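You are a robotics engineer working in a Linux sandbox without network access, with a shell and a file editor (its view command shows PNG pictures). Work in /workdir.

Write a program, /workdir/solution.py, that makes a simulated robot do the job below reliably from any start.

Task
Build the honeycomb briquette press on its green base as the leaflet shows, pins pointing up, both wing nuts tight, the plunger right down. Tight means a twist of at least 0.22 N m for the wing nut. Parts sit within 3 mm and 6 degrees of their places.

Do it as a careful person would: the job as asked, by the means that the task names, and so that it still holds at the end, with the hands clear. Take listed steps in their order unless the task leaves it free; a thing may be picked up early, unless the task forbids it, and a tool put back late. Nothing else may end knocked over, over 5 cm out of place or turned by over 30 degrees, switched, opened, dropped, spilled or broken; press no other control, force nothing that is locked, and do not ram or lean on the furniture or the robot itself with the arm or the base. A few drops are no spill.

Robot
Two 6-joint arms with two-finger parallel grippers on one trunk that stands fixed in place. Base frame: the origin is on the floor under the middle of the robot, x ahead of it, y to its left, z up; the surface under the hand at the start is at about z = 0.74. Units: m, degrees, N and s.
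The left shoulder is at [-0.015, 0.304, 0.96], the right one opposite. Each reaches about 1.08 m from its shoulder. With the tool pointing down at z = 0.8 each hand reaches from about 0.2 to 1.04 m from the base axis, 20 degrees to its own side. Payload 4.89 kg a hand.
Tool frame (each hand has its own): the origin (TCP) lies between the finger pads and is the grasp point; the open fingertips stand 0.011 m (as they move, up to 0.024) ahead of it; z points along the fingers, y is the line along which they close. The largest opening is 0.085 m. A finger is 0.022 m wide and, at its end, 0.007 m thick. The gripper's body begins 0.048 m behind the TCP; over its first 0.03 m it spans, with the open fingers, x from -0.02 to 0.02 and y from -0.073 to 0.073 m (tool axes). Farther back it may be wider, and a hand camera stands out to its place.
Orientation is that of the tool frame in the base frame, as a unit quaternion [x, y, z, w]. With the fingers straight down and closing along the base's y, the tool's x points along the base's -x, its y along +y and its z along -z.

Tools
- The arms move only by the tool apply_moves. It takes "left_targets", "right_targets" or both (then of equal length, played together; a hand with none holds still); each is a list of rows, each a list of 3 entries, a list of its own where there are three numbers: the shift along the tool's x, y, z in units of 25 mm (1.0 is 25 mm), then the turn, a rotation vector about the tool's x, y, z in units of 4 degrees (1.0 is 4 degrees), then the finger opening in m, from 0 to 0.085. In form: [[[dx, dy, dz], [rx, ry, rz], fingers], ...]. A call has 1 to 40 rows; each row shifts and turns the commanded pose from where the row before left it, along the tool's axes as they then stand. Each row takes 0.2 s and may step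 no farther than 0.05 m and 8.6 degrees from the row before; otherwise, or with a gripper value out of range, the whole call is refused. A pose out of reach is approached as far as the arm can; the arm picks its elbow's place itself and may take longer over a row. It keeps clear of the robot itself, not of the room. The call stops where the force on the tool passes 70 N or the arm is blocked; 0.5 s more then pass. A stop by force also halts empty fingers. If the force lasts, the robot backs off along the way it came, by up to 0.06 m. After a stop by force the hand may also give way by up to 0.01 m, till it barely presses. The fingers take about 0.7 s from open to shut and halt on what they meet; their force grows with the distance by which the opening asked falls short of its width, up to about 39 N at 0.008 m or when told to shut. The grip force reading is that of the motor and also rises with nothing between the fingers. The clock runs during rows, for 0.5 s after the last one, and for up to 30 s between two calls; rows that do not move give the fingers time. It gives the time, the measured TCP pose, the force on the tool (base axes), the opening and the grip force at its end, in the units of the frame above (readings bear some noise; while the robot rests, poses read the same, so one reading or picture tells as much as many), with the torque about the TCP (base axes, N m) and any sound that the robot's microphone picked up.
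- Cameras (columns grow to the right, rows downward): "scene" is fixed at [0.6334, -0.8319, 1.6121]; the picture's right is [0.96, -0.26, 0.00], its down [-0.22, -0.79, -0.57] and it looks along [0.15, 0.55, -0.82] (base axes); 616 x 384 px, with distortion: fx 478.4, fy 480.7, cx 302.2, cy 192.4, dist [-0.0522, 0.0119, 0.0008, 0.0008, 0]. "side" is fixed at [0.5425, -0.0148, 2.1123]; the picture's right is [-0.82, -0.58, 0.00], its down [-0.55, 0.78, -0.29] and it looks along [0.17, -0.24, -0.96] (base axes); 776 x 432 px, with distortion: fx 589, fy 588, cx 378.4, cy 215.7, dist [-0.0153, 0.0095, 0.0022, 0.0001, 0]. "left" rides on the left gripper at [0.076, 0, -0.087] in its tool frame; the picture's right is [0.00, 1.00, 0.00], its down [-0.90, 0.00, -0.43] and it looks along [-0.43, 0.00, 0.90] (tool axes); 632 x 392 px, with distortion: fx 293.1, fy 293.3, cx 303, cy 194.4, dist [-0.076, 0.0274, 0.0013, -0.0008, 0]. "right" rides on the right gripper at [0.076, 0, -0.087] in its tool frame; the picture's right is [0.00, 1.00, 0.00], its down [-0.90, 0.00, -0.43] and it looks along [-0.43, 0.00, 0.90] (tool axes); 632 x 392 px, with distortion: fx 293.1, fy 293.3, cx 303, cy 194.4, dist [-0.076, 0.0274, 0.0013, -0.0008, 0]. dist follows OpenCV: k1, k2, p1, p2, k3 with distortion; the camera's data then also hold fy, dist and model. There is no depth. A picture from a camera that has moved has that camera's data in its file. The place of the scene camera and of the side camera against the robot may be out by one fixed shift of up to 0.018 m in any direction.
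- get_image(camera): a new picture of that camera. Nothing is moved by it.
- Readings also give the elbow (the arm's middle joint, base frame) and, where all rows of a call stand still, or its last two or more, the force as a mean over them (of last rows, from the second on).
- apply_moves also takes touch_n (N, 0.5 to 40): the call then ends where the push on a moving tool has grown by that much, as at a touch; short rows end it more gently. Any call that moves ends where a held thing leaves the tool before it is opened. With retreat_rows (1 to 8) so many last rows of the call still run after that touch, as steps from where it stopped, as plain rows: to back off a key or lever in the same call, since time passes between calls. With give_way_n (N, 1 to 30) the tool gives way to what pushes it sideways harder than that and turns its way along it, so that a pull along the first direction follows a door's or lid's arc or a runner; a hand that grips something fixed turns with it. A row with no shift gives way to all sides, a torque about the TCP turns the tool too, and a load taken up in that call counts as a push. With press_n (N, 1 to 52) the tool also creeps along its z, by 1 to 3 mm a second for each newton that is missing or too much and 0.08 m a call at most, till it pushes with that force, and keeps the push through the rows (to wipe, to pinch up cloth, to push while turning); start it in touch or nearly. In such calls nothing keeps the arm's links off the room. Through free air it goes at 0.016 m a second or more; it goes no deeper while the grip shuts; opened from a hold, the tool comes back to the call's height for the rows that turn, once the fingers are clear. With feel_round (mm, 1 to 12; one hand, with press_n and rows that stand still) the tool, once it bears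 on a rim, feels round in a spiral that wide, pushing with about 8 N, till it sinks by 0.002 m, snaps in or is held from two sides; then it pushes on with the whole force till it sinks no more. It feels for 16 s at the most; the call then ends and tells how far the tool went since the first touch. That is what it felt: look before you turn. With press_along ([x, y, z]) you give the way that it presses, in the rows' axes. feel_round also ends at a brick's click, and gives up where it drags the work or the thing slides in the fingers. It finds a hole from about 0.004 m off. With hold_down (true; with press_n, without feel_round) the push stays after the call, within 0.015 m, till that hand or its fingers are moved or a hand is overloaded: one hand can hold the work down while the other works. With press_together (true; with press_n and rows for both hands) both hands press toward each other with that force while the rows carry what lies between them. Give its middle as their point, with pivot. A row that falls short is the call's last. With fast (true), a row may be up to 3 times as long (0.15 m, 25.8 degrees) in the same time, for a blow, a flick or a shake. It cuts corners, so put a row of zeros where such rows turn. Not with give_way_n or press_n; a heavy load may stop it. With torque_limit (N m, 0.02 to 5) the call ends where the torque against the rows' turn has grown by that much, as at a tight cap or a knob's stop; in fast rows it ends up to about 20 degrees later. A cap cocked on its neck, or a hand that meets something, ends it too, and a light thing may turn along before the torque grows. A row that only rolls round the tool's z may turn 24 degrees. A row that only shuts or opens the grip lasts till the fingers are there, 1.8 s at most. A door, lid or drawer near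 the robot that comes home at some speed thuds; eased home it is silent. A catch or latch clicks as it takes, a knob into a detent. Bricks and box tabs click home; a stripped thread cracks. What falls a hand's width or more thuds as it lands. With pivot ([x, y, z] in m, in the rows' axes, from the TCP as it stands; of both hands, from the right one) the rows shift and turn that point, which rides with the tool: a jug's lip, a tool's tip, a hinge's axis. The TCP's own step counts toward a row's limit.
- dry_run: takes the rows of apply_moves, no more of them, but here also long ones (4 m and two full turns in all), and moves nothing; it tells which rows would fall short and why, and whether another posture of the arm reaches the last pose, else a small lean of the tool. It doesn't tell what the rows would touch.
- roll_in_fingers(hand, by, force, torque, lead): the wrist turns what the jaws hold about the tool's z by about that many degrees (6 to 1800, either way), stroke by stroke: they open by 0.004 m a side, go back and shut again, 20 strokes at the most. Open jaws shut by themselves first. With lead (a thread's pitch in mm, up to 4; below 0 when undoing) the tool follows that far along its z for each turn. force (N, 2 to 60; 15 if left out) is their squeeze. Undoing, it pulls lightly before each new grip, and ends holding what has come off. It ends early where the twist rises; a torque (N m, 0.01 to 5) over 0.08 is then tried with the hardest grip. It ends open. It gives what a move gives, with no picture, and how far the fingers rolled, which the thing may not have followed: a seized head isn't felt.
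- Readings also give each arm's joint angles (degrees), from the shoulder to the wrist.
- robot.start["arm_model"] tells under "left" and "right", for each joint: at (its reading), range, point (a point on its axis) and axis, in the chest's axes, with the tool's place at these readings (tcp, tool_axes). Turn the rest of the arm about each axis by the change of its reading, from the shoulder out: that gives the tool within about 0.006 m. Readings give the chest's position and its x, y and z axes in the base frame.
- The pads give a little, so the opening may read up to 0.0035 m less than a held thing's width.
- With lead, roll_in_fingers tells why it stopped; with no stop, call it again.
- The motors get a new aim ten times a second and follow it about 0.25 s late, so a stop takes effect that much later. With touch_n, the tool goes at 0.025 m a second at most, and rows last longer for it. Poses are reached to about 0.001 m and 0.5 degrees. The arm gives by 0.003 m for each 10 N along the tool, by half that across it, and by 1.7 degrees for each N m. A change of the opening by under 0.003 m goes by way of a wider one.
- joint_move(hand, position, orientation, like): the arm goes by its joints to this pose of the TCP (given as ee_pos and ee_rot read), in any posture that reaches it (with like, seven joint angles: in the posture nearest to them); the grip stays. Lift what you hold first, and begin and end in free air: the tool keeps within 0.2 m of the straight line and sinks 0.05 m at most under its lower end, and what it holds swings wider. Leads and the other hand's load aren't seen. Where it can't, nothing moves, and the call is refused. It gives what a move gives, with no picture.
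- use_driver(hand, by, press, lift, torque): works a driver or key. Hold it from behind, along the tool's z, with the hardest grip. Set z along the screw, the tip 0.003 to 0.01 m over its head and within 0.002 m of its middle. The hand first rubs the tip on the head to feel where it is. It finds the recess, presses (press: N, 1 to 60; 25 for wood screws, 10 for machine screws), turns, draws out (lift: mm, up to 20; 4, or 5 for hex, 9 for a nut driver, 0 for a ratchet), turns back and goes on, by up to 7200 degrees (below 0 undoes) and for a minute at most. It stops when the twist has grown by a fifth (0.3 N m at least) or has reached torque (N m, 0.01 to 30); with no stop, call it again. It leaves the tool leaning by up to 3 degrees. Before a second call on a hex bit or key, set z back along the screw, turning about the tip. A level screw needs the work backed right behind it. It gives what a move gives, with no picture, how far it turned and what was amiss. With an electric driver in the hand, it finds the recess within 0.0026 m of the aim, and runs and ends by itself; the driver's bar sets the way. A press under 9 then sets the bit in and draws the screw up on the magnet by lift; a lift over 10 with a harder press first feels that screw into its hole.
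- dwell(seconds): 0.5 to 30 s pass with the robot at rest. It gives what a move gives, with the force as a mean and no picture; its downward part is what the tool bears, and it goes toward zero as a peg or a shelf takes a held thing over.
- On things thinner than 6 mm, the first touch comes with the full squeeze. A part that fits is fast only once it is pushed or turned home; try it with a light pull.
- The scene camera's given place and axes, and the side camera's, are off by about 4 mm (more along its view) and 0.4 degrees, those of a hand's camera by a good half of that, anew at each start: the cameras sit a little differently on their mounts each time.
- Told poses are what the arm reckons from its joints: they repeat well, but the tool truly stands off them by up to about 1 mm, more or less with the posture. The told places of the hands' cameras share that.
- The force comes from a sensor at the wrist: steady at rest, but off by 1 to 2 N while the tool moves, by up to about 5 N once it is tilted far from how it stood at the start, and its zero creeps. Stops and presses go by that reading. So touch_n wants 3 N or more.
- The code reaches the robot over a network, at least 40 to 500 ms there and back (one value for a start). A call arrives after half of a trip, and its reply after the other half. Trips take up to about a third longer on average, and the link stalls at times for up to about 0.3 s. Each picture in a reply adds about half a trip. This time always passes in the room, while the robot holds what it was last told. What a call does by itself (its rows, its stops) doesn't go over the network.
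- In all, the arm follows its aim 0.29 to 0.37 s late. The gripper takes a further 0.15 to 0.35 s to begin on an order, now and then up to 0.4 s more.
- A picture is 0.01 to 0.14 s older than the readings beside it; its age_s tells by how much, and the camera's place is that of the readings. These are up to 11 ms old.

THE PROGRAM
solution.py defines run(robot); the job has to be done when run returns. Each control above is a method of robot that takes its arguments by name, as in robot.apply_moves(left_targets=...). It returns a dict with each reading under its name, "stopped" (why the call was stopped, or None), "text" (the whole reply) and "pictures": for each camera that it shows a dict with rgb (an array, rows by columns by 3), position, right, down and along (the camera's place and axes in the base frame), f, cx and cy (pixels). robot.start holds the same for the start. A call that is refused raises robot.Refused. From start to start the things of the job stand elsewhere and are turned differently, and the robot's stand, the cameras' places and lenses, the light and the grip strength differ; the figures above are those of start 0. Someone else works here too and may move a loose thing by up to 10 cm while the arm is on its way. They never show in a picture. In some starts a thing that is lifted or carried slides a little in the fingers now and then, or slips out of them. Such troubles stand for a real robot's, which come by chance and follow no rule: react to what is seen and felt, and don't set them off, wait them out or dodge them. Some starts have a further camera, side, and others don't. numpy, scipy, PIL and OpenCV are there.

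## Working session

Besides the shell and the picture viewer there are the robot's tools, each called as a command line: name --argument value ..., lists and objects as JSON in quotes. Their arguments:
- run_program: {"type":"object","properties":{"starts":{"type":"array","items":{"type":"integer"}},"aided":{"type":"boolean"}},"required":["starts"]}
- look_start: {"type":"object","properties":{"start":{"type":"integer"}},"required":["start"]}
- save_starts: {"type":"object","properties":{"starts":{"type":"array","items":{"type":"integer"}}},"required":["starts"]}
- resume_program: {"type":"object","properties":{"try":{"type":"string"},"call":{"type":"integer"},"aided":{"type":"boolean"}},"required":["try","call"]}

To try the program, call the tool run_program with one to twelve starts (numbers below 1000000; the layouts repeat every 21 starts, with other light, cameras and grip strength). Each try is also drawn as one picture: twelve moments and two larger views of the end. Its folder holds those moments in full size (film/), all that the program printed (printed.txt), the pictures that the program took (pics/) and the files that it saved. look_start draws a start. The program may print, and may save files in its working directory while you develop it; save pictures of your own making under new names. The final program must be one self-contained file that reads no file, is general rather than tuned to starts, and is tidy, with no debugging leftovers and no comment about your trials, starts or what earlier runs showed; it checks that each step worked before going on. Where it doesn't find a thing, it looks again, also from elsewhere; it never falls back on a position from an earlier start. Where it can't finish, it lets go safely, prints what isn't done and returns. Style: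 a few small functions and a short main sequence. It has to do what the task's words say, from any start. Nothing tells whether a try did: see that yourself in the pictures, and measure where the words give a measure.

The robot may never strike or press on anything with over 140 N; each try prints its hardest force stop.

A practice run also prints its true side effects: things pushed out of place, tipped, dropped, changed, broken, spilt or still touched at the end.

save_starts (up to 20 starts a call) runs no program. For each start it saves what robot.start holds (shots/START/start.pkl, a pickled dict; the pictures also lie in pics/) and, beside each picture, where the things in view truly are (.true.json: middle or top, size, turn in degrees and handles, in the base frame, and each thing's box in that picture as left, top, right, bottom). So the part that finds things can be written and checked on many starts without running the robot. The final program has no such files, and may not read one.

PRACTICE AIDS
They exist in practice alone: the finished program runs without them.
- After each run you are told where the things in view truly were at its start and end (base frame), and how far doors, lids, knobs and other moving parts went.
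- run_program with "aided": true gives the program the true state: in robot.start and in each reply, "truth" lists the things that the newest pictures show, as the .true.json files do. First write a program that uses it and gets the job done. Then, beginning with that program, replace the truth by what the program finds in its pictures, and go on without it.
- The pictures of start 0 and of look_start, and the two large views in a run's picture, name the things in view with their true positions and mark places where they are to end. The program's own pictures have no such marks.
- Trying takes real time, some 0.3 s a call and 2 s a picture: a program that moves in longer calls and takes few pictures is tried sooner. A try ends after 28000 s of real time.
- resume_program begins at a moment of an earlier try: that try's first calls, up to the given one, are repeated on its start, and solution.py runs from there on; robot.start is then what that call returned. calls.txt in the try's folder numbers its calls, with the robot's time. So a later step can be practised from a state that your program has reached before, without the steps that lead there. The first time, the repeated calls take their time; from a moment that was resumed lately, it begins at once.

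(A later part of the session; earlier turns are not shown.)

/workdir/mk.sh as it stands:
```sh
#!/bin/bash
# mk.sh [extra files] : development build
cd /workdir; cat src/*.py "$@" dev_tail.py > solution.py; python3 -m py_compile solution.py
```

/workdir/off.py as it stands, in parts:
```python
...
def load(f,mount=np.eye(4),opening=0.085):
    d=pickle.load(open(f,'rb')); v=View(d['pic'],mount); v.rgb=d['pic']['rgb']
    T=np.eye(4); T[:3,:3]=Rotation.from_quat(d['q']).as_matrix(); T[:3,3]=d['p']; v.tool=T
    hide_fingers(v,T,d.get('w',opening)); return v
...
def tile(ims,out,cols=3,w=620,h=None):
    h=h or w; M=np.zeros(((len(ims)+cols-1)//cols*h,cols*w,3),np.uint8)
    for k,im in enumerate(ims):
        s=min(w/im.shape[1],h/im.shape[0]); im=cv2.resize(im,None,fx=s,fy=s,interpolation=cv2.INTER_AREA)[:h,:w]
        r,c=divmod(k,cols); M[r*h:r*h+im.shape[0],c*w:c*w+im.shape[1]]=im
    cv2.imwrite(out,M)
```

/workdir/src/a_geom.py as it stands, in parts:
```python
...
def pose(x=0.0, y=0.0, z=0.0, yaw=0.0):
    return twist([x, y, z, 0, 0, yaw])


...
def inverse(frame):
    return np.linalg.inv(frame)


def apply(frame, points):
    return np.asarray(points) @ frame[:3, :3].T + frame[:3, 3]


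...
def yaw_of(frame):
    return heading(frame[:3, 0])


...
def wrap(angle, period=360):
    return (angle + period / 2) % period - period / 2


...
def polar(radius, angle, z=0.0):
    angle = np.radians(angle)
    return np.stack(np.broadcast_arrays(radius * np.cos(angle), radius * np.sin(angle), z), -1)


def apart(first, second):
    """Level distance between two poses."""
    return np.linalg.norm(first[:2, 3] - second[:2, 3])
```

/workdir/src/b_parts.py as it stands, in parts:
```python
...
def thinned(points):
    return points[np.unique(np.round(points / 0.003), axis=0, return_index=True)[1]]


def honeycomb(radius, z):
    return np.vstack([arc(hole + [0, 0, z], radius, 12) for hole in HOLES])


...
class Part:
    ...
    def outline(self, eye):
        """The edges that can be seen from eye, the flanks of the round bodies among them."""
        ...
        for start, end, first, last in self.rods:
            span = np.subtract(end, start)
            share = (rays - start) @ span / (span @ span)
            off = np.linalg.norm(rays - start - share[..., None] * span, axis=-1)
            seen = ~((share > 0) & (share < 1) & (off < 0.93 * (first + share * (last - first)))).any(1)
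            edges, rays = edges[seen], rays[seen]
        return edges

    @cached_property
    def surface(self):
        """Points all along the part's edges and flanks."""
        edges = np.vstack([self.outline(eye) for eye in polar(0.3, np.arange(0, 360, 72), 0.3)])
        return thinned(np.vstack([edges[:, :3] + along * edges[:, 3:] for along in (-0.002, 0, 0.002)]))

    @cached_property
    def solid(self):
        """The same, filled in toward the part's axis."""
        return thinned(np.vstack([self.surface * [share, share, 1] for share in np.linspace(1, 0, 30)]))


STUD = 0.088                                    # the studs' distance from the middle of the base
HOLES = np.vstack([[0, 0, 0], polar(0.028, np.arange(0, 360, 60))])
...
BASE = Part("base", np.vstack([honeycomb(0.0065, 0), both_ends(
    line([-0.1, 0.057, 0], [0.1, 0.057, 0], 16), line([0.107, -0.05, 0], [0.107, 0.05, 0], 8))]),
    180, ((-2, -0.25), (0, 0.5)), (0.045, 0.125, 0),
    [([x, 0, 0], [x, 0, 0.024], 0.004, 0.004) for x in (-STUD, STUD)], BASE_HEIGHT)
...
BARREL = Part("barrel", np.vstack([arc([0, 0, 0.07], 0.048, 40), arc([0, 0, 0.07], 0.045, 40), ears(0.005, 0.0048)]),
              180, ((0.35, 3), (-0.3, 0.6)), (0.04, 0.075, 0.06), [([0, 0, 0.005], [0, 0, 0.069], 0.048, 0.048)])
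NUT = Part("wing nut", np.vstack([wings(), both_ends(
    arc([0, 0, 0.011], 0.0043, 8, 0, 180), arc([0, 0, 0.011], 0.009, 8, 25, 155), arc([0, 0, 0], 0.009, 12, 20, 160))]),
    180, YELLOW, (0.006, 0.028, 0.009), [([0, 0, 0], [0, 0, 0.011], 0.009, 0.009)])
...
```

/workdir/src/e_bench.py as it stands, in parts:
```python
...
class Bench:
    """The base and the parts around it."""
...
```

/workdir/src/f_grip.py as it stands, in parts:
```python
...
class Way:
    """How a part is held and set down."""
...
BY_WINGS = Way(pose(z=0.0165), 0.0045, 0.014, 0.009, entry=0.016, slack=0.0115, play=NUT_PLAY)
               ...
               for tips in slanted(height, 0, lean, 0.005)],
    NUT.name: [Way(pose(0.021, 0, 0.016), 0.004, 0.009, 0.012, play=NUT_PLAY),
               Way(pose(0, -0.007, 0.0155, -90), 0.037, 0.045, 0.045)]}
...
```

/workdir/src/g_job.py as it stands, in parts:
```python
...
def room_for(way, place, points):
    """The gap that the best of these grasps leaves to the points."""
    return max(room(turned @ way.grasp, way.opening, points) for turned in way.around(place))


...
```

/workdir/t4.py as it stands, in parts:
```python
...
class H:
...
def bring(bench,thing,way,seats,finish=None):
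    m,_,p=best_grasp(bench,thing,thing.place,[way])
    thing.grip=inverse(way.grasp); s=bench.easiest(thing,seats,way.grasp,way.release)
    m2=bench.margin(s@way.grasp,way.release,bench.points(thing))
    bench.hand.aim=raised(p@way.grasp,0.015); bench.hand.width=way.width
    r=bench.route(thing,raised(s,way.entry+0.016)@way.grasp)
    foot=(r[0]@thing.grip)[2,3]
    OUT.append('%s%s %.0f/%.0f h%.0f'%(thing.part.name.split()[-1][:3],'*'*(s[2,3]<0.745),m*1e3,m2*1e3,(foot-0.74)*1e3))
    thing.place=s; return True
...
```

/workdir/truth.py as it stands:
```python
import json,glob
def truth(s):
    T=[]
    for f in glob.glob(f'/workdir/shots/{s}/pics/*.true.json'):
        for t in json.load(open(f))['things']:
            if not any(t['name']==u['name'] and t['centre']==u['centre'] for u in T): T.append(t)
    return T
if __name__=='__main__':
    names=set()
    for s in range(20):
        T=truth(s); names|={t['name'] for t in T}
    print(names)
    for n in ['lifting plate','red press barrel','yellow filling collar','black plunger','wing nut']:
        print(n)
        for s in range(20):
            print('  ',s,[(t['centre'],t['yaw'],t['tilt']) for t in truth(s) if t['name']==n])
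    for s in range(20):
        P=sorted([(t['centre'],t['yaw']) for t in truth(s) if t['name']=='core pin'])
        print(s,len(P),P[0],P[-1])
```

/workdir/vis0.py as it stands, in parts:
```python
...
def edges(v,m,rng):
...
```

```bash
cd /workdir && sed -i "s/'\*'\*(s\[2,3\]<0.745)/'*'*int(s[2,3]<0.745)/" t4.py && python3 t4.py $(seq 0 19)
```

```text
0 nut* 15/15 h40|pla 3/-11 h64|pin 14/15 h61|pin 14/-0 h61|pin 14/10 h61|pin 15/-1 h61|pin 15/-2 h61|pin 15/-2 h44|pin 15/-1 h44|bar 15/1 h110|plu* 15/15 h106|nut 15/4 h65|nut 15/4 h65|col 15/9 h116|plu 15/15 h134 5s
1 nut* 15/15 h40|nut* 1/15 h61|pla 3/-11 h101|pin 14/15 h61|pin 14/-0 h61|pin 13/10 h61|pin 14/10 h61|pin 15/-1 h61|pin 14/-2 h44|pin 15/-1 h44|bar 15/1 h110|nut 15/4 h65|nut 10/4 h65|col 12/9 h116|plu 15/15 h134 5s
2 nut* 14/15 h40|pla 3/-11 h64|pin 14/15 h44|pin 15/-0 h61|pin 14/10 h61|pin 14/10 h61|pin 15/-1 h61|pin 14/-2 h44|pin 15/-1 h44|bar 15/1 h110|nut 14/4 h65|nut 8/4 h65|col 15/9 h116|plu 15/15 h134 4s
3 nut* 15/15 h40|pla 3/-11 h64|pin 14/15 h61|pin 14/-0 h61|pin 14/10 h61|pin 14/10 h61|pin 14/-1 h61|pin 15/-2 h44|pin 15/-1 h44|bar 15/1 h110|nut 8/4 h65|nut 15/4 h65|col 15/9 h116|plu 15/15 h134 4s
4 pla 3/-11 h64|pin 14/15 h61|pin 14/-0 h61|pin 14/10 h61|pin 15/-1 h61|pin 15/-2 h61|pin 14/-2 h44|pin 15/-1 h44|bar 15/1 h110|nut 15/4 h65|nut 15/4 h75|col 15/9 h116|plu 15/15 h134 4s
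5 nut* 3/15 h40|pla 3/-11 h101|pin 13/15 h61|pin 14/-0 h61|pin 15/10 h61|pin 14/10 h61|pin 14/-1 h61|pin 15/-2 h44|pin 15/-1 h44|bar 15/1 h110|plu* 15/15 h106|nut 9/4 h65|nut 15/4 h65|col 14/9 h116|plu 15/15 h134 5s
6 pla 3/-11 h64|pin 13/15 h61|pin 15/-0 h61|pin 15/10 h61|pin 14/-1 h61|pin 15/-2 h61|pin 14/-2 h44|pin 15/-1 h44|bar 15/1 h110|nut 15/4 h65|nut 7/4 h65|col 15/9 h116|plu 15/15 h134 4s
7 nut* 2/15 h40|pla 3/-11 h64|pin 15/15 h44|pin 15/-0 h61|pin 14/10 h61|pin 15/10 h61|pin 15/-1 h61|pin 15/-2 h44|pin 15/-1 h44|bar 15/1 h110|plu* 15/15 h106|nut 8/4 h65|nut 15/4 h65|col 15/9 h116|plu 15/15 h134 4s
8 nut* 15/15 h40|pla 3/-11 h64|pin 14/15 h61|pin 14/-0 h61|pin 14/10 h61|pin 15/10 h61|pin 14/-1 h61|pin 15/-2 h44|pin 15/-1 h44|bar 15/1 h110|nut 15/4 h65|nut 15/4 h65|col 15/9 h116|plu 15/15 h134 4s
9 nut* 4/15 h40|pla 3/-11 h64|pin 14/15 h61|pin 15/-0 h109|pin 15/10 h61|pin 13/10 h61|pin 15/-1 h61|pin 14/-1 h44|pin 15/-2 h44|bar 15/1 h110|nut 12/4 h65|nut 15/4 h75|col 15/9 h116|plu 15/15 h134 4s
10 nut* 15/14 h40|pla 3/-11 h64|pin 14/15 h61|pin 14/-0 h61|pin 14/10 h61|pin 15/-1 h61|pin 14/-2 h61|pin 15/-2 h44|pin 15/-1 h44|bar 15/1 h110|nut 15/4 h65|nut 15/4 h65|col 14/9 h116|plu 15/15 h134 5s
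11 nut* 4/15 h40|pla 3/-11 h64|pin 14/15 h61|pin 15/-0 h61|pin 14/10 h61|pin 15/10 h61|pin 14/-1 h61|pin 14/-2 h44|pin 15/-1 h44|bar 15/1 h110|plu* 15/15 h106|nut 15/4 h65|nut 15/4 h65|col 15/9 h116|plu 15/15 h134 4s
12 nut* 11/15 h40|pla 3/-11 h101|pin 14/15 h61|pin 15/-0 h109|pin 14/10 h61|pin 14/10 h61|pin 14/-1 h61|pin 14/-2 h44|pin 15/-1 h44|bar 15/1 h110|nut 13/4 h65|nut 12/4 h65|col 15/9 h116|plu 15/15 h134 4s
13 pla 3/-11 h101|pin 14/15 h61|pin 14/-0 h61|pin 15/10 h61|pin 15/10 h61|pin 15/-1 h61|pin 13/-2 h44|pin 15/-1 h44|bar 15/1 h110|nut 13/4 h65|nut 3/4 h65|col 15/9 h116|plu 15/15 h134 4s
14 nut* 15/15 h40|pla 3/-11 h64|pin 14/15 h61|pin 14/-0 h61|pin 15/10 h61|pin 14/10 h61|pin 14/-1 h61|pin 15/-2 h44|pin 15/-1 h44|bar 15/1 h110|nut 15/4 h65|nut 11/4 h65|col 15/9 h116|plu 15/15 h134 4s
15 nut* 12/15 h40|pla 3/-11 h101|pin 15/15 h61|pin 14/-0 h61|pin 15/10 h61|pin 14/10 h61|pin 15/-1 h61|pin 14/-1 h44|pin 15/-2 h44|bar 15/1 h110|nut 15/4 h65|nut 15/4 h65|col 13/9 h116|plu 15/15 h134 4s
16 nut* 5/15 h40|nut* 15/15 h40|pla 3/-11 h101|pin 13/15 h61|pin 15/-0 h61|pin 15/10 h61|pin 14/10 h61|pin 14/-1 h61|pin 15/-1 h44|pin 15/-2 h44|bar 15/1 h110|nut 9/4 h65|nut 15/4 h65|col 13/9 h116|plu 15/15 h134 5s
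17 nut* 14/15 h40|pla 3/-11 h101|pin 14/15 h61|pin 15/-0 h109|pin 14/10 h61|pin 14/10 h61|pin 14/-1 h61|pin 14/-2 h44|pin 15/-1 h44|bar 15/1 h110|nut 12/4 h65|nut 1/4 h65|col 15/9 h116|plu 15/15 h134 4s
18 nut* 15/15 h40|nut* 11/15 h40|pla 3/-11 h101|pin 14/15 h61|pin 15/-0 h61|pin 13/10 h61|pin 14/10 h61|pin 15/-1 h61|pin 15/-2 h44|pin 15/-1 h44|bar 15/1 h110|nut 15/4 h65|nut 15/4 h65|col 15/9 h116|plu 15/15 h134 6s
19 nut* 15/15 h40|pla 3/-11 h64|pin 14/15 h61|pin 14/-0 h61|pin 14/10 h61|pin 14/10 h61|pin 15/-1 h61|pin 14/-2 h44|pin 15/-1 h44|bar 15/1 h110|nut 3/4 h65|nut 15/4 h65|col 15/9 h116|plu 15/15 h134 5s
```

```bash
cd /workdir && python3 - <<'E'
p='/workdir/src/b_parts.py'; s=open(p).read()
old=s[s.index("    @cached_property\n    def surface"):s.index("STUD = 0.088")]
new='''    @cached_property
    def surface(self):
        """Points all along the part's edges and flanks."""
        return dotted(np.vstack([self.outline(eye) for eye in polar(0.3, np.arange(0, 360, 72), 0.3)]))

    @cached_property
    def solid(self):
        """The same, with the faces within its edges filled in."""
        rim = dotted(self.edges)
        return thinned(np.vstack([self.surface] + [rim * [share, share, 1] for share in np.linspace(1, 0, 30)]))


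'''
s=s.replace(old,new).replace('''def honeycomb(''','''def dotted(edges):
    return thinned(np.vstack([edges[:, :3] + along * edges[:, 3:] for along in (0, -0.002, 0.002, -0.004, 0.004)]))


def honeycomb(''',1)
open(p,'w').write(s)
E
python3 - <<'E'
import os; os.chdir('/workdir')
import sys; sys.path.insert(0,'.')
import t4
from t4 import *
for S in range(20):
    t4.S=S; b=Bench(H()); press=apply(b.base, np.vstack([BASE.solid, BARREL.solid + [0, 0, 0.006]]))
    print(S,*['r%.0f room %.0f (base %.0f) yaw %.0f %s |'%(apart(n.place,b.base)*1e3,room_for(BY_WINGS,n.place,press)*1e3,room_for(BY_WINGS,n.place,b.fixtures[0])*1e3,wrap(yaw_of(n.place)-45,180),apply(inverse(b.base),n.place[:3,3])[:2]) for n in b.nuts])
E
```

```text
0 r193 room 54 (base 54) yaw 16 [-0.074 -0.178] | r100 room 7 (base 7) yaw 69 [-0.056 -0.083] |
1 r82 room 5 (base 5) yaw 75 [-0.02  -0.079] | r100 room -1 (base -1) yaw -8 [ 0.075 -0.066] |
2 r95 room -18 (base 15) yaw 3 [ 0.016 -0.093] | r141 room 25 (base 36) yaw 28 [ 0.04  -0.135] |
3 r150 room 30 (base 40) yaw -63 [-0.026 -0.148] | r87 room -19 (base 7) yaw 8 [ 0.013 -0.086] |
4 r138 room 36 (base 36) yaw -67 [ 0.035 -0.134] | r123 room 30 (base 30) yaw 67 [-0.044 -0.115] |
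5 r182 room 54 (base 54) yaw -4 [-0.057 -0.173] | r77 room -1 (base -1) yaw -34 [ 0.035 -0.069] |
6 r121 room 22 (base 28) yaw -33 [ 0.031 -0.117] | r123 room 7 (base 21) yaw -17 [-0.063 -0.105] |
7 r72 room -20 (base -1) yaw 14 [ 0.009 -0.071] | r156 room 33 (base 36) yaw 7 [-0.09  -0.128] |
8 r105 room 7 (base 7) yaw 31 [-0.055 -0.089] | r148 room 32 (base 36) yaw -20 [-0.022 -0.146] |
9 r132 room 13 (base 21) yaw 59 [ 0.078 -0.106] | r76 room -10 (base -1) yaw 31 [-0.025 -0.071] |
10 r103 room -10 (base 19) yaw 8 [ 0.026 -0.1  ] | r131 room 17 (base 36) yaw -17 [-0.032 -0.127] |
11 r89 room -1 (base -1) yaw -34 [ 0.057 -0.069] | r152 room 36 (base 36) yaw -59 [ 0.046 -0.145] |
12 r130 room 21 (base 21) yaw -38 [ 0.07 -0.11] | r132 room 1 (base 1) yaw -82 [-0.122 -0.049] |
13 r193 room 54 (base 54) yaw 45 [ 0.03 -0.19] | r131 room 29 (base 29) yaw -69 [ 0.066 -0.113] |
14 r80 room 1 (base 1) yaw -52 [ 0.018 -0.078] | r137 room 17 (base 21) yaw -62 [-0.089 -0.105] |
15 r104 room 2 (base 2) yaw -8 [ 0.065 -0.081] | r136 room 27 (base 36) yaw -63 [-0.003 -0.136] |
16 r83 room -20 (base -1) yaw 37 [ 0.045 -0.069] | r120 room 5 (base 33) yaw -10 [ 0.029 -0.117] |
17 r98 room -15 (base 18) yaw -3 [-0.016 -0.097] | r120 room 7 (base 9) yaw -47 [-0.08 -0.09] |
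18 r102 room -10 (base 13) yaw 35 [ 0.03  -0.098] | r106 room -8 (base -0) yaw -57 [-0.076 -0.074] |
19 r97 room -14 (base 12) yaw -28 [-0.02  -0.095] | r168 room 39 (base 39) yaw -42 [ 0.066 -0.155] |
```

```bash
cd /workdir && python3 - <<'E'
p='/workdir/src/f_grip.py'; s=open(p).read()
s=s.replace("""    NUT.name: [Way(pose(0.021""","""    NUT.name: [BY_WINGS, Way(pose(0.021""")
open(p,'w').write(s)
E
python3 t4.py 0 1 9 13 17 && ./mk.sh x4.py
```

```text
0 nut* 15/15 h42|pla 3/2 h64|pin 14/15 h44|pin 14/-1 h44|pin 14/10 h44|pin 15/-1 h44|pin 15/-2 h44|pin 15/-2 h44|pin 15/-1 h44|bar 15/1 h110|plu* 15/15 h106|nut 15/2 h65|nut 15/2 h65|col 15/9 h116|plu 15/15 h134 3s
1 nut* 15/15 h42|nut* 2/15 h65|pla 3/2 h64|pin 14/15 h44|pin 14/-1 h44|pin 13/10 h44|pin 14/10 h44|pin 15/-1 h44|pin 14/-2 h44|pin 15/-1 h44|bar 15/1 h110|nut 15/2 h65|nut 10/2 h65|col 10/9 h116|plu 15/15 h134 3s
9 nut* 4/15 h42|pla 3/2 h101|pin 14/15 h44|pin 15/-1 h109|pin 15/10 h44|pin 13/10 h44|pin 15/-1 h44|pin 14/-1 h44|pin 15/-2 h44|bar 15/1 h110|plu* 15/15 h106|nut 12/2 h65|nut 15/2 h65|col 15/9 h116|plu 15/15 h134 3s
13 pla 3/2 h101|pin 14/15 h44|pin 14/-1 h44|pin 15/10 h44|pin 15/10 h44|pin 15/-1 h44|pin 13/-2 h44|pin 15/-1 h44|bar 15/1 h110|nut 13/2 h65|nut 3/2 h65|col 14/9 h116|plu 15/15 h134 2s
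17 nut* 15/15 h42|pla 3/2 h101|pin 14/15 h44|pin 15/-1 h109|pin 14/10 h44|pin 14/10 h44|pin 14/-1 h44|pin 14/-2 h44|pin 15/-1 h44|bar 15/1 h110|nut 15/2 h65|nut 1/2 h65|col 15/9 h116|plu 15/15 h134 3s
```

run_program --starts '[2,3,4,8,9,13]'

```text
start 2: the program ran to its end; ended at 427 s after 189 calls; force stops 0; side effects: none; picture: runs/015_start2/film.png
truly, at the start (base frame, m): lifting plate middle [0.872, -0.166, 0.757], turned -48.0 degrees; core pin middle [0.724, -0.183, 0.789], turned -102.0 degrees; core pin middle [0.717, -0.214, 0.789], turned -102.0 degrees; core pin middle [0.711, -0.246, 0.789], turned -102.0 degrees; core pin middle [0.704, -0.277, 0.789], turned -102.0 degrees; core pin middle [0.697, -0.308, 0.789], turned -102.0 degrees; core pin middle [0.69, -0.34, 0.789], turned -102.0 degrees; core pin middle [0.683, -0.371, 0.789], turned -102.0 degrees; red press barrel middle [0.607, -0.458, 0.775], turned -50.0 degrees; yellow filling collar middle [1.015, -0.328, 0.757], turned 43.0 degrees; black plunger middle [0.712, -0.594, 0.811], turned 133.0 degrees; wing nut middle [0.89, -0.43, 0.752], turned -132.0 degrees; wing nut middle [0.937, -0.442, 0.752], turned -107.0 degrees; yellow guard plate middle [0.545, -0.608, 0.781], turned -135.0 degrees; white geared roller middle [0.472, -0.57, 0.769], turned 135.0 degrees; red geared roller middle [0.409, -0.523, 0.769], turned -45.0 degrees
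truly, at the end (base frame, m): lifting plate middle [0.814, -0.374, 0.765], turned 45.0 degrees; core pin middle [0.759, -0.238, 0.761], turned -124.0 degrees; core pin middle [0.765, -0.284, 0.783], turned -152.0 degrees; core pin middle [0.801, -0.379, 0.774], turned -162.0 degrees; core pin middle [0.793, -0.394, 0.791], turned 165.0 degrees; core pin middle [0.833, -0.355, 0.791], turned 106.0 degrees; core pin middle [0.841, -0.382, 0.791], turned 179.0 degrees; core pin middle [0.821, -0.401, 0.791], turned -30.0 degrees; red press barrel middle [0.607, -0.458, 0.775], turned -50.0 degrees; yellow filling collar middle [1.015, -0.328, 0.757], turned 43.0 degrees; black plunger middle [0.712, -0.594, 0.811], turned 133.0 degrees; wing nut middle [0.9, -0.389, 0.752], turned -132.0 degrees; wing nut middle [0.838, -0.503, 0.748], turned -25.0 degrees; pin block middle [0.704, -0.277, 0.752], turned -102.0 degrees; plate rest middle [0.872, -0.166, 0.747], turned -138.0 degrees; press leaflet middle [1.035, -0.615, 0.873], turned -137.0 degrees

start 3: the program ran to its end; ended at 591 s after 232 calls; force stops 0; side effects: none; picture: runs/015_start3/film.png
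truly, at the start (base frame, m): lifting plate middle [0.889, -0.197, 0.757], turned -44.0 degrees; core pin middle [0.742, -0.182, 0.789], turned -129.0 degrees; core pin middle [0.722, -0.207, 0.789], turned -129.0 degrees; core pin middle [0.702, -0.232, 0.789], turned -129.0 degrees; core pin middle [0.681, -0.257, 0.789], turned -129.0 degrees; core pin middle [0.661, -0.282, 0.789], turned -129.0 degrees; core pin middle [0.641, -0.307, 0.789], turned -129.0 degrees; core pin middle [0.621, -0.331, 0.789], turned -129.0 degrees; red press barrel middle [0.628, -0.49, 0.775], turned -57.0 degrees; yellow filling collar middle [1.019, -0.331, 0.757], turned -134.0 degrees; black plunger middle [0.793, -0.61, 0.811], turned 23.0 degrees; wing nut middle [0.899, -0.498, 0.752], turned -18.0 degrees; wing nut middle [0.883, -0.427, 0.752], turned -127.0 degrees; red geared roller middle [0.409, -0.523, 0.769], turned -45.0 degrees; white geared roller middle [0.472, -0.57, 0.769], turned 135.0 degrees; roller cradle middle [0.441, -0.546, 0.746], turned -135.0 degrees
truly, at the end (base frame, m): lifting plate middle [0.813, -0.374, 0.765], turned 45.0 degrees; core pin middle [0.764, -0.262, 0.746], turned -168.0 degrees; core pin middle [0.811, -0.362, 0.774], turned -147.0 degrees; core pin middle [0.833, -0.355, 0.791], turned 105.0 degrees; core pin middle [0.84, -0.382, 0.791], turned 164.0 degrees; core pin middle [0.821, -0.401, 0.791], turned 105.0 degrees; core pin middle [0.87, -0.443, 0.746], turned 175.0 degrees; core pin middle [0.667, -0.327, 0.746], turned -45.0 degrees; red press barrel middle [0.628, -0.49, 0.775], turned -57.0 degrees; yellow filling collar middle [1.019, -0.331, 0.757], turned -134.0 degrees; black plunger middle [0.793, -0.61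, 0.811], turned 23.0 degrees; wing nut middle [0.817, -0.52, 0.748], turned -9.0 degrees; wing nut middle [0.884, -0.322, 0.78], turned -132.0 degrees; plate rest middle [0.889, -0.197, 0.747], turned -134.0 degrees; pin block middle [0.681, -0.256, 0.752], turned -129.0 degrees; press leaflet middle [1.046, -0.607, 0.873], turned -135.0 degrees
lifting plate: it slipped out of the fingers

start 4: the program ran to its end; ended at 449 s after 177 calls; force stops 0; side effects: none; picture: runs/015_start4/film.png
truly, at the start (base frame, m): lifting plate middle [0.887, -0.198, 0.757], turned -40.0 degrees; core pin middle [0.767, -0.219, 0.789], turned -138.0 degrees; core pin middle [0.743, -0.24, 0.789], turned -138.0 degrees; core pin middle [0.72, -0.262, 0.789], turned -138.0 degrees; core pin middle [0.696, -0.283, 0.789], turned -138.0 degrees; core pin middle [0.672, -0.304, 0.789], turned -138.0 degrees; core pin middle [0.648, -0.326, 0.789], turned -138.0 degrees; core pin middle [0.624, -0.347, 0.789], turned -138.0 degrees; red press barrel middle [0.602, -0.477, 0.775], turned -48.0 degrees; yellow filling collar middle [1.014, -0.342, 0.757], turned 46.0 degrees; black plunger middle [0.785, -0.557, 0.811], turned -138.0 degrees; wing nut middle [0.932, -0.445, 0.752], turned -22.0 degrees; wing nut middle [0.863, -0.487, 0.752], turned -68.0 degrees; yellow guard plate middle [0.545, -0.608, 0.781], turned -135.0 degrees; yellow guard plate middle [0.58, -0.643, 0.781], turned -135.0 degrees; white geared roller middle [0.472, -0.57, 0.769], turned 135.0 degrees
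truly, at the end (base frame, m): lifting plate middle [0.813, -0.374, 0.765], turned 45.0 degrees; core pin middle [0.785, -0.378, 0.811], turned 61.0 degrees; core pin middle [0.833, -0.354, 0.791], turned 104.0 degrees; core pin middle [0.84, -0.382, 0.791], turned 164.0 degrees; core pin middle [0.821, -0.401, 0.791], turned 104.0 degrees; core pin middle [0.814, -0.374, 0.791], turned -14.0 degrees; core pin middle [0.738, -0.338, 0.783], turned -68.0 degrees; core pin middle [0.71, -0.386, 0.746], turned 135.0 degrees; red press barrel middle [0.602, -0.477, 0.775], turned -48.0 degrees; yellow filling collar middle [1.014, -0.342, 0.757], turned 46.0 degrees; black plunger middle [0.785, -0.557, 0.811], turned -138.0 degrees; wing nut middle [0.901, -0.356, 0.774], turned 33.0 degrees; wing nut middle [0.77, -0.466, 0.77], turned 47.0 degrees; pin block middle [0.696, -0.283, 0.752], turned -138.0 degrees; plate rest middle [0.887, -0.199, 0.747], turned -130.0 degrees; press leaflet middle [1.026, -0.616, 0.873], turned -136.0 degrees

start 8: the program ran to its end; ended at 487 s after 199 calls; force stops 0; side effects: none; picture: runs/015_start8/film.png
truly, at the start (base frame, m): lifting plate middle [0.839, -0.209, 0.757], turned -47.0 degrees; core pin middle [0.706, -0.206, 0.789], turned -130.0 degrees; core pin middle [0.686, -0.231, 0.789], turned -130.0 degrees; core pin middle [0.665, -0.255, 0.789], turned -130.0 degrees; core pin middle [0.645, -0.28, 0.789], turned -130.0 degrees; core pin middle [0.624, -0.304, 0.789], turned -130.0 degrees; core pin middle [0.604, -0.329, 0.789], turned -130.0 degrees; core pin middle [0.583, -0.354, 0.789], turned -130.0 degrees; red press barrel middle [0.575, -0.484, 0.775], turned -41.0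 degrees; yellow filling collar middle [0.987, -0.408, 0.757], turned 143.0 degrees; black plunger middle [0.71, -0.613, 0.811], turned 114.0 degrees; wing nut middle [0.802, -0.512, 0.752], turned 76.0 degrees; wing nut middle [0.866, -0.529, 0.752], turned 25.0 degrees; yellow guard plate middle [0.509, -0.643, 0.781], turned -135.0 degrees; white geared roller middle [0.436, -0.606, 0.769], turned 135.0 degrees; red geared roller middle [0.374, -0.559, 0.769], turned -45.0 degrees
truly, at the end (base frame, m): lifting plate middle [0.778, -0.41, 0.765], turned 45.0 degrees; core pin middle [0.705, -0.206, 0.789], turned -137.0 degrees; core pin middle [0.789, -0.415, 0.774], turned 35.0 degrees; core pin middle [0.797, -0.39, 0.791], turned 91.0 degrees; core pin middle [0.805, -0.417, 0.791], turned 164.0 degrees; core pin middle [0.785, -0.437, 0.791], turned 119.0 degrees; core pin middle [0.604, -0.329, 0.789], turned -144.0 degrees; core pin middle [0.675, -0.368, 0.783], turned 163.0 degrees; red press barrel middle [0.575, -0.484, 0.775], turned -41.0 degrees; yellow filling collar middle [0.987, -0.408, 0.757], turned 143.0 degrees; black plunger middle [0.71, -0.613, 0.811], turned 114.0 degrees; wing nut middle [0.855, -0.368, 0.774], turned -164.0 degrees; wing nut middle [0.729, -0.449, 0.776], turned -54.0 degrees; plate rest middle [0.839, -0.209, 0.747], turned -137.0 degrees; pin block middle [0.645, -0.28, 0.752], turned -130.0 degrees; press leaflet middle [1.004, -0.659, 0.873], turned -135.0 degrees
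pin: it slipped out of the fingers

start 9: the program ran to its end; ended at 424 s after 177 calls; force stops 0; side effects: none; picture: runs/015_start9/film.png
truly, at the start (base frame, m): lifting plate middle [0.884, -0.176, 0.757], turned -45.0 degrees; core pin middle [0.757, -0.182, 0.789], turned -111.0 degrees; core pin middle [0.746, -0.212, 0.789], turned -111.0 degrees; core pin middle [0.734, -0.242, 0.789], turned -111.0 degrees; core pin middle [0.723, -0.271, 0.789], turned -111.0 degrees; core pin middle [0.711, -0.301, 0.789], turned -111.0 degrees; core pin middle [0.7, -0.331, 0.789], turned -111.0 degrees; core pin middle [0.688, -0.361, 0.789], turned -111.0 degrees; red press barrel middle [0.638, -0.454, 0.775], turned 139.0 degrees; yellow filling collar middle [1.03, -0.323, 0.757], turned -145.0 degrees; black plunger middle [0.802, -0.553, 0.811], turned 29.0 degrees; wing nut middle [0.943, -0.395, 0.752], turned -76.0 degrees; wing nut middle [0.846, -0.443, 0.752], turned -104.0 degrees; red geared roller middle [0.409, -0.523, 0.769], turned -45.0 degrees; white geared roller middle [0.472, -0.57, 0.769], turned 135.0 degrees; yellow guard plate middle [0.545, -0.608, 0.781], turned -135.0 degrees
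truly, at the end (base frame, m): lifting plate middle [0.813, -0.375, 0.765], turned 45.0 degrees; core pin middle [0.767, -0.208, 0.807], turned -132.0 degrees; core pin middle [0.763, -0.28, 0.783], turned -179.0 degrees; core pin middle [0.804, -0.357, 0.811], turned 116.0 degrees; core pin middle [0.735, -0.331, 0.746], turned 160.0 degrees; core pin middle [0.841, -0.382, 0.791], turned 151.0 degrees; core pin middle [0.821, -0.402, 0.791], turned 105.0 degrees; core pin middle [0.793, -0.394, 0.791], turned 103.0 degrees; red press barrel middle [0.638, -0.454, 0.775], turned 139.0 degrees; yellow filling collar middle [1.03, -0.323, 0.757], turned -145.0 degrees; black plunger middle [0.802, -0.553, 0.811], turned 29.0 degrees; wing nut middle [0.96, -0.341, 0.753], turned 174.0 degrees; wing nut middle [0.846, -0.443, 0.752], turned -104.0 degrees; pin block middle [0.722, -0.271, 0.752], turned -111.0 degrees; plate rest middle [0.884, -0.176, 0.747], turned -135.0 degrees; press leaflet middle [1.03, -0.615, 0.873], turned -136.0 degrees
pin: it slipped out of the fingers

start 13: the program ran to its end; ended at 489 s after 211 calls; force stops 0; side effects: none; picture: runs/015_start13/film.png
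truly, at the start (base frame, m): lifting plate middle [0.867, -0.166, 0.757], turned -43.0 degrees; core pin middle [0.785, -0.233, 0.789], turned -155.0 degrees; core pin middle [0.756, -0.247, 0.789], turned -155.0 degrees; core pin middle [0.727, -0.261, 0.789], turned -155.0 degrees; core pin middle [0.698, -0.274, 0.789], turned -155.0 degrees; core pin middle [0.669, -0.288, 0.789], turned -155.0 degrees; core pin middle [0.64, -0.302, 0.789], turned -155.0 degrees; core pin middle [0.612, -0.315, 0.789], turned -155.0 degrees; red press barrel middle [0.588, -0.46, 0.775], turned -52.0 degrees; yellow filling collar middle [1.008, -0.302, 0.757], turned 122.0 degrees; black plunger middle [0.776, -0.625, 0.811], turned -97.0 degrees; wing nut middle [0.969, -0.488, 0.752], turned -90.0 degrees; wing nut middle [0.94, -0.408, 0.752], turned 156.0 degrees; white geared roller middle [0.472, -0.57, 0.769], turned 135.0 degrees; red geared roller middle [0.409, -0.523, 0.769], turned -45.0 degrees; yellow guard plate middle [0.545, -0.608, 0.781], turned -135.0 degrees
truly, at the end (base frame, m): lifting plate middle [0.813, -0.375, 0.765], turned 45.0 degrees; core pin middle [0.785, -0.233, 0.789], turned -155.0 degrees; core pin middle [0.806, -0.373, 0.774], turned -108.0 degrees; core pin middle [0.821, -0.402, 0.791], turned 104.0 degrees; core pin middle [0.833, -0.355, 0.791], turned 104.0 degrees; core pin middle [0.92, -0.388, 0.746], turned 171.0 degrees; core pin middle [0.8, -0.405, 0.801], turned 157.0 degrees; core pin middle [0.699, -0.33, 0.783], turned -171.0 degrees; red press barrel middle [0.588, -0.46, 0.775], turned -52.0 degrees; yellow filling collar middle [1.008, -0.302, 0.757], turned 122.0 degrees; black plunger middle [0.776, -0.625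, 0.811], turned -97.0 degrees; wing nut middle [0.794, -0.455, 0.774], turned 9.0 degrees; wing nut middle [0.937, -0.387, 0.758], turned 171.0 degrees; pin block middle [0.698, -0.274, 0.752], turned -155.0 degrees; plate rest middle [0.867, -0.166, 0.747], turned -133.0 degrees; press leaflet middle [1.046, -0.607, 0.873], turned -135.0 degrees
lifting plate: it slipped out of the fingers
```

```bash
cd /workdir && for s in 2 3 4 8 9 13; do echo "== $s"; grep -E "TROUBLE|LOST|^X|spot lift|^felt|Trace" runs/015_start$s/log.txt | cut -c1-150; done; cat > sv.py <<'E'
import sys,glob,pickle,cv2,numpy as np
from off import tile
ims=[]; k=int(sys.argv[1])
for d in sys.argv[2:]:
    f=sorted(glob.glob(f'runs/{d}/p*.pkl'))[-8+k]
    im=pickle.load(open(f,'rb'))['pic']['rgb'][:,:,::-1]; im=(255*(im/255.)**0.75).astype(np.uint8).copy(); cv2.putText(im,d,(4,16),0,0.6,(0,255,255),1); ims.append(im)
tile(ims,'v/a.png',min(3,len(ims)),632,392)
E
python3 sv.py 5 015_start{2,3,4,8,9,13}
```

```text
== 2
spot lifting plate 0.7452681518852053 [  0.8717  -0.1671   0.7534   0.       0.     -48.2528]
felt [-3.8 0.3 -4.4 | -0.1 0.7 -0.1] [0.1 0.2 1.4]
felt [-2.0 -1.2 14.4 | 0.2 -0.4 -0.4] [-0.2 -1.7  8.6]
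felt [-6.4 0.9 -5.5 | -0.4 0.0 0.2] [ 1.1 -0.6  0.3]
felt [-2.8 0.5 -0.3 | -0.3 0.2 -0.3] [0.7 0.8 0.5]
felt [-3.7 0.1 -0.9 | -0.3 1.0 -1.3] [0.7 0.6 1.6]
== 3
spot lifting plate 0.7911074461811587 [  0.8894  -0.1976   0.7538   0.       0.     -44.2502]
TROUBLE lifting plate it slipped out of the fingers
LOST lifting plate [  0.848   -0.2549   0.8041   0.1478  -0.0255 -14.879 ]
spot lifting plate 0.7894642284872457 [  0.8963  -0.1995   0.7538   0.       0.     -43.305 ]
felt [1.6 0.7 -4.1 | 0.3 -1.0 0.0] [0.  0.1 0.3]
felt [-0.8 -2.5 14.3 | 0.4 -0.3 -0.6] [1.5 0.7 7.3]
felt [-1.6 -6.1 13.4 | -0.1 -0.1 -0.1] [ 1.3 -0.8  6.2]
felt [-5.1 -6.0 12.5 | -0.8 -0.1 -0.8] [-0.3 -2.8  7.8]
felt [-1.2 -2.2 11.3 | 0.3 -0.4 -0.5] [ 1.9 -0.8  6.9]
felt [-3.3 -4.7 10.7 | 0.0 -0.2 -0.0] [ 1.8 -0.5  6.5]
felt [-8.0 -4.4 9.6 | -0.4 -0.1 -0.3] [-0.2 -2.5  9. ]
== 4
spot lifting plate 0.8011321190702678 [  0.8868  -0.1983   0.7543   0.       0.     -39.7097]
felt [-1.8 0.1 14.4 | -0.3 -0.2 -0.8] [ 0.1 -2.6  8.7]
== 8
spot lifting plate 0.7668145367725674 [  0.8394  -0.2103   0.7542   0.       0.     -46.6781]
felt [1.0 1.3 -2.5 | -0.4 -1.9 -0.5] [-0.4  0.6 -0.1]
felt [2.3 -1.6 19.5 | 0.5 -0.4 -0.7] [3.  0.7 7.1]
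felt [4.2 -4.8 18.5 | 0.2 -0.1 -0.2] [3.  0.2 6.9]
felt [1.3 -8.1 17.5 | -0.5 -0.1 -0.2] [ 0.4 -1.8  7.7]
felt [2.1 0.1 18.4 | 0.6 -0.2 0.6] [2.3 1.9 7.2]
felt [3.1 -4.0 17.6 | 0.1 -0.1 -1.2] [ 2.3 -0.9  6.6]
felt [4.5 -7.0 16.8 | 0.1 -0.3 -0.3] [2.  0.3 5.4]
TROUBLE pin it slipped out of the fingers
LOST pin [   0.608    -0.3335    0.7818    0.1414   -0.146  -125.6174]
== 9
spot lifting plate 0.7737516821849653 [  0.885   -0.1771   0.7541   0.       0.     -45.0982]
felt [-1.2 -0.3 1.4 | 0.0 1.2 -0.1] [-0.6  0.3  0. ]
felt [2.9 0.4 -4.9 | 0.3 -1.2 -0.5] [0.3 0.3 1.1]
felt [-2.1 0.1 14.8 | -0.3 -0.3 -0.7] [-0.1 -2.5  7.3]
felt [-4.2 -0.2 -5.5 | 0.3 0.4 0.6] [-0.5  0.3  1.5]
TROUBLE pin it slipped out of the fingers
LOST pin [  0.7844  -0.3185   0.7844   0.1297   0.3502 -10.9237]
X the fingers met something
== 13
spot lifting plate 0.7539375236162875 [  0.868   -0.1665   0.7543   0.       0.     -43.0536]
TROUBLE lifting plate it slipped out of the fingers
LOST lifting plate [  0.8416  -0.2143   0.8399  -0.1557  -0.2556 -21.9158]
spot lifting plate 0.7708872511334148 [  0.8732  -0.1754   0.7543   0.       0.     -43.8464]
felt [0.2 -1.6 13.4 | 0.3 -0.3 0.8] [1.  0.7 8. ]
felt [1.6 -1.6 11.5 | 0.4 0.1 0.2] [-0.4  2.8  7.4]
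felt [1.0 -5.5 9.8 | -0.2 -0.3 -1.4] [-0.2  0.1  7.7]
X it is no longer there
```

View /workdir/v/a.png

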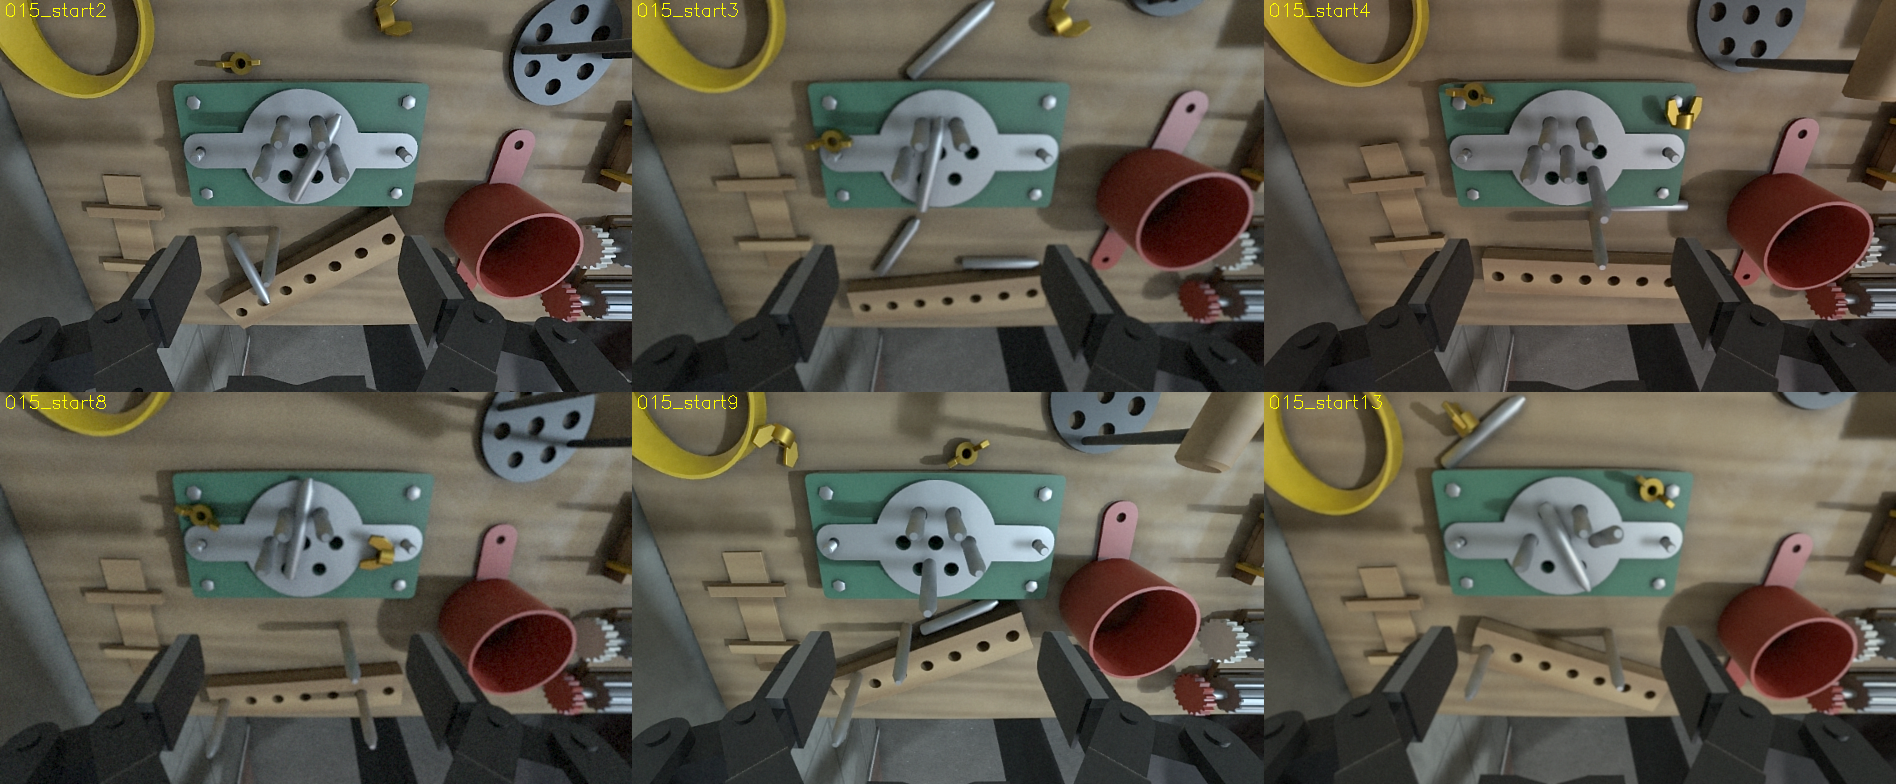

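```bash
cd /workdir && for s in 2 3 8 13; do echo "== $s"; awk '/relook pin/{p=1} /DROPPED/{p=0; exit} p' runs/015_start$s/log.txt | grep -E "^(relook|in hand|lowered)" | awk '/^lowered/{if(l){next}; l=1} /^in hand/{l=0} {print}' | sed -E 's/ w 0.*//; s/\] \[[^|]*\] \[[^|]*\]$/]/' | cut -c1-130; done
```

```text
== 2
relook pin [0.488] [1.0 0.3 0.0 | 0.0 0.0 -1.1]
in hand pin [0.37 0.37 0.25 0.34 0.35 0.43] [3.4 -0.3 3.8 | -0.3 1.1 -0.0]
lowered [-0.3 -0.8 16.1 | -0.1 0.2 -0.1]
relook pin [0.6593] [0.8 0.2 0.0 | 0.0 0.0 -0.4]
in hand pin [0.44 0.39 0.24 0.43 0.39 0.46] [4.5 0.5 4.1 | -0.4 0.4 0.0]
lowered [-0.4 0.6 15.8 | 0.2 0.1 -0.2]
relook pin [0.4245] [1.7 0.4 0.0 | 0.0 0.0 -0.1]
in hand pin [0.53 0.53 0.36 0.53 0.54 0.5 ] [2.7 0.0 -0.4 | -0.3 2.5 0.0]
lowered [0.6 -0.3 20.1 | -0.1 -0.2 -0.3]
relook pin [0.4717] [0.2 0.3 0.0 | 0.0 0.0 -0.1]
in hand pin [0.43 0.38 0.35 0.4  0.48 0.44] [5.0 -0.0 0.3 | 0.1 -0.0 -0.0]
lowered [-0.2 -0.0 19.6 | 0.1 0.2 -0.1]
relook pin [0.4688] [-0.0 0.4 0.0 | 0.0 0.0 -0.2]
== 3
relook pin [0.3478] [5.0 0.1 0.0 | 0.0 0.0 0.1]
in hand pin [0.23 0.18 0.22 0.22 0.22 0.24] [4.8 0.2 4.0 | -0.3 1.2 0.0]
lowered [0.5 0.4 4.4 | 0.2 -0.1 -0.1]
relook pin [0.4] [-1.0 -0.6 0.0 | 0.0 0.0 0.1]
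in hand pin [0.42 0.3  0.28 0.41 0.4  0.41] [-0.2 0.5 -0.1 | -0.0 0.1 0.0]
lowered [0.2 0.3 0.2 | -0.2 0.1 -0.1]
relook pin [0.3776] [-1.0 0.1 0.0 | 0.0 0.0 -0.4]
in hand pin [0.46 0.34 0.32 0.46 0.39 0.39] [-3.0 0.5 4.3 | -0.2 0.7 -0.0]
lowered [-0.2 0.7 15.7 | 0.2 0.1 0.0]
relook pin [0.7682] [0.3 0.6 0.0 | 0.0 0.0 -0.1]
in hand pin [0.35 0.24 0.27 0.32 0.33 0.39] [3.8 0.3 3.8 | 0.3 2.1 0.0]
lowered [-0.2 -0.5 15.8 | -0.0 0.1 0.1]
in hand pin [0.15 0.13 0.17 0.18 0.31 0.31] [4.1 0.2 -0.1 | 0.3 1.6 0.0]
lowered [-1.0 0.0 12.4 | -0.1 0.0 0.3]
in hand pin [0.19 0.12 0.21 0.16 0.27 0.31] [3.4 0.1 3.8 | 0.2 1.1 -0.0]
lowered [0.1 0.5 5.8 | -0.0 -0.1 -0.1]
relook pin [0.3964] [-1.0 0.2 0.0 | 0.0 0.0 -0.3]
== 8
relook pin [0.4531] [-0.9 0.1 0.0 | 0.0 0.0 0.1]
in hand pin [0.35 0.14 0.21 0.34 0.25 0.32] [-0.3 0.2 -0.1 | -0.0 -1.1 -0.0]
lowered [0.6 0.4 0.0 | 0.3 -0.4 0.0]
relook pin [0.4639] [-0.5 0.3 -0.0 | 0.0 0.0 -0.2]
in hand pin [0.47 0.46 0.32 0.46 0.49 0.41] [2.5 0.2 -0.8 | 0.7 3.5 -0.0]
lowered [-0.1 -0.1 20.6 | -0.1 0.3 0.0]
in hand pin [0.2  0.23 0.48 0.32 0.34 0.32] [-4.8 0.5 -0.2 | -0.6 -1.1 0.0]
lowered [0.9 0.4 -2.1 | -0.2 -0.1 0.1]
relook pin [0.3694] [2.7 0.4 0.0 | 0.0 0.0 0.2]
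in hand pin [0.47 0.48 0.3  0.36 0.49 0.42] [3.9 0.4 -0.1 | 0.5 1.6 0.0]
lowered [-0.2 -0.2 20.0 | -0.2 -0.1 0.1]
in hand pin [0.37 0.31 0.44 0.35 0.38 0.41] [-3.5 -0.1 0.1 | -0.6 0.3 0.0]
lowered [1.1 0.3 -3.1 | 0.2 0.1 -0.0]
relook pin [0.7928] [1.1 0.1 0.0 | 0.0 0.0 0.0]
relook pin [0.397] [-1.0 0.3 0.0 | 0.0 0.0 0.4]
== 13
relook pin [0.4761] [0.3 -0.1 0.0 | 0.0 0.0 -0.2]
in hand pin [0.32 0.29 0.23 0.28 0.3  0.37] [4.1 0.4 3.9 | 0.2 0.6 0.0]
lowered [0.4 0.2 15.9 | -0.2 -0.1 0.1]
in hand pin [0.15 0.36 0.18 0.17 0.26 0.29] [0.1 0.4 3.9 | 0.0 2.4 0.0]
lowered [-0.8 0.2 7.1 | 0.1 0.2 0.1]
relook pin [0.43] [-1.1 0.2 0.0 | 0.0 0.0 0.3]
in hand pin [0.45 0.3  0.32 0.45 0.43 0.4 ] [-4.0 0.8 4.0 | 0.2 0.5 -0.1]
lowered [0.8 0.4 -3.8 | 0.2 -0.2 -0.2]
relook pin [0.4048] [-1.3 -0.0 0.0 | 0.0 0.0 0.6]
in hand pin [0.42 0.35 0.31 0.44 0.38 0.39] [-4.3 0.7 4.0 | 0.1 0.5 -0.0]
lowered [0.4 -0.3 -3.8 | -0.2 0.1 -0.1]
relook pin [0.3955] [-1.0 -0.9 0.0 | 0.0 0.0 0.3]
in hand pin [0.25 0.08 0.13 0.22 0.12 0.16] [-0.1 0.8 0.1 | 0.1 -1.0 -0.0]
lowered [1.5 1.0 -6.9 | 0.2 -0.5 0.0]
relook pin [0.3963] [-1.0 -0.7 0.0 | 0.0 0.0 0.6]
```

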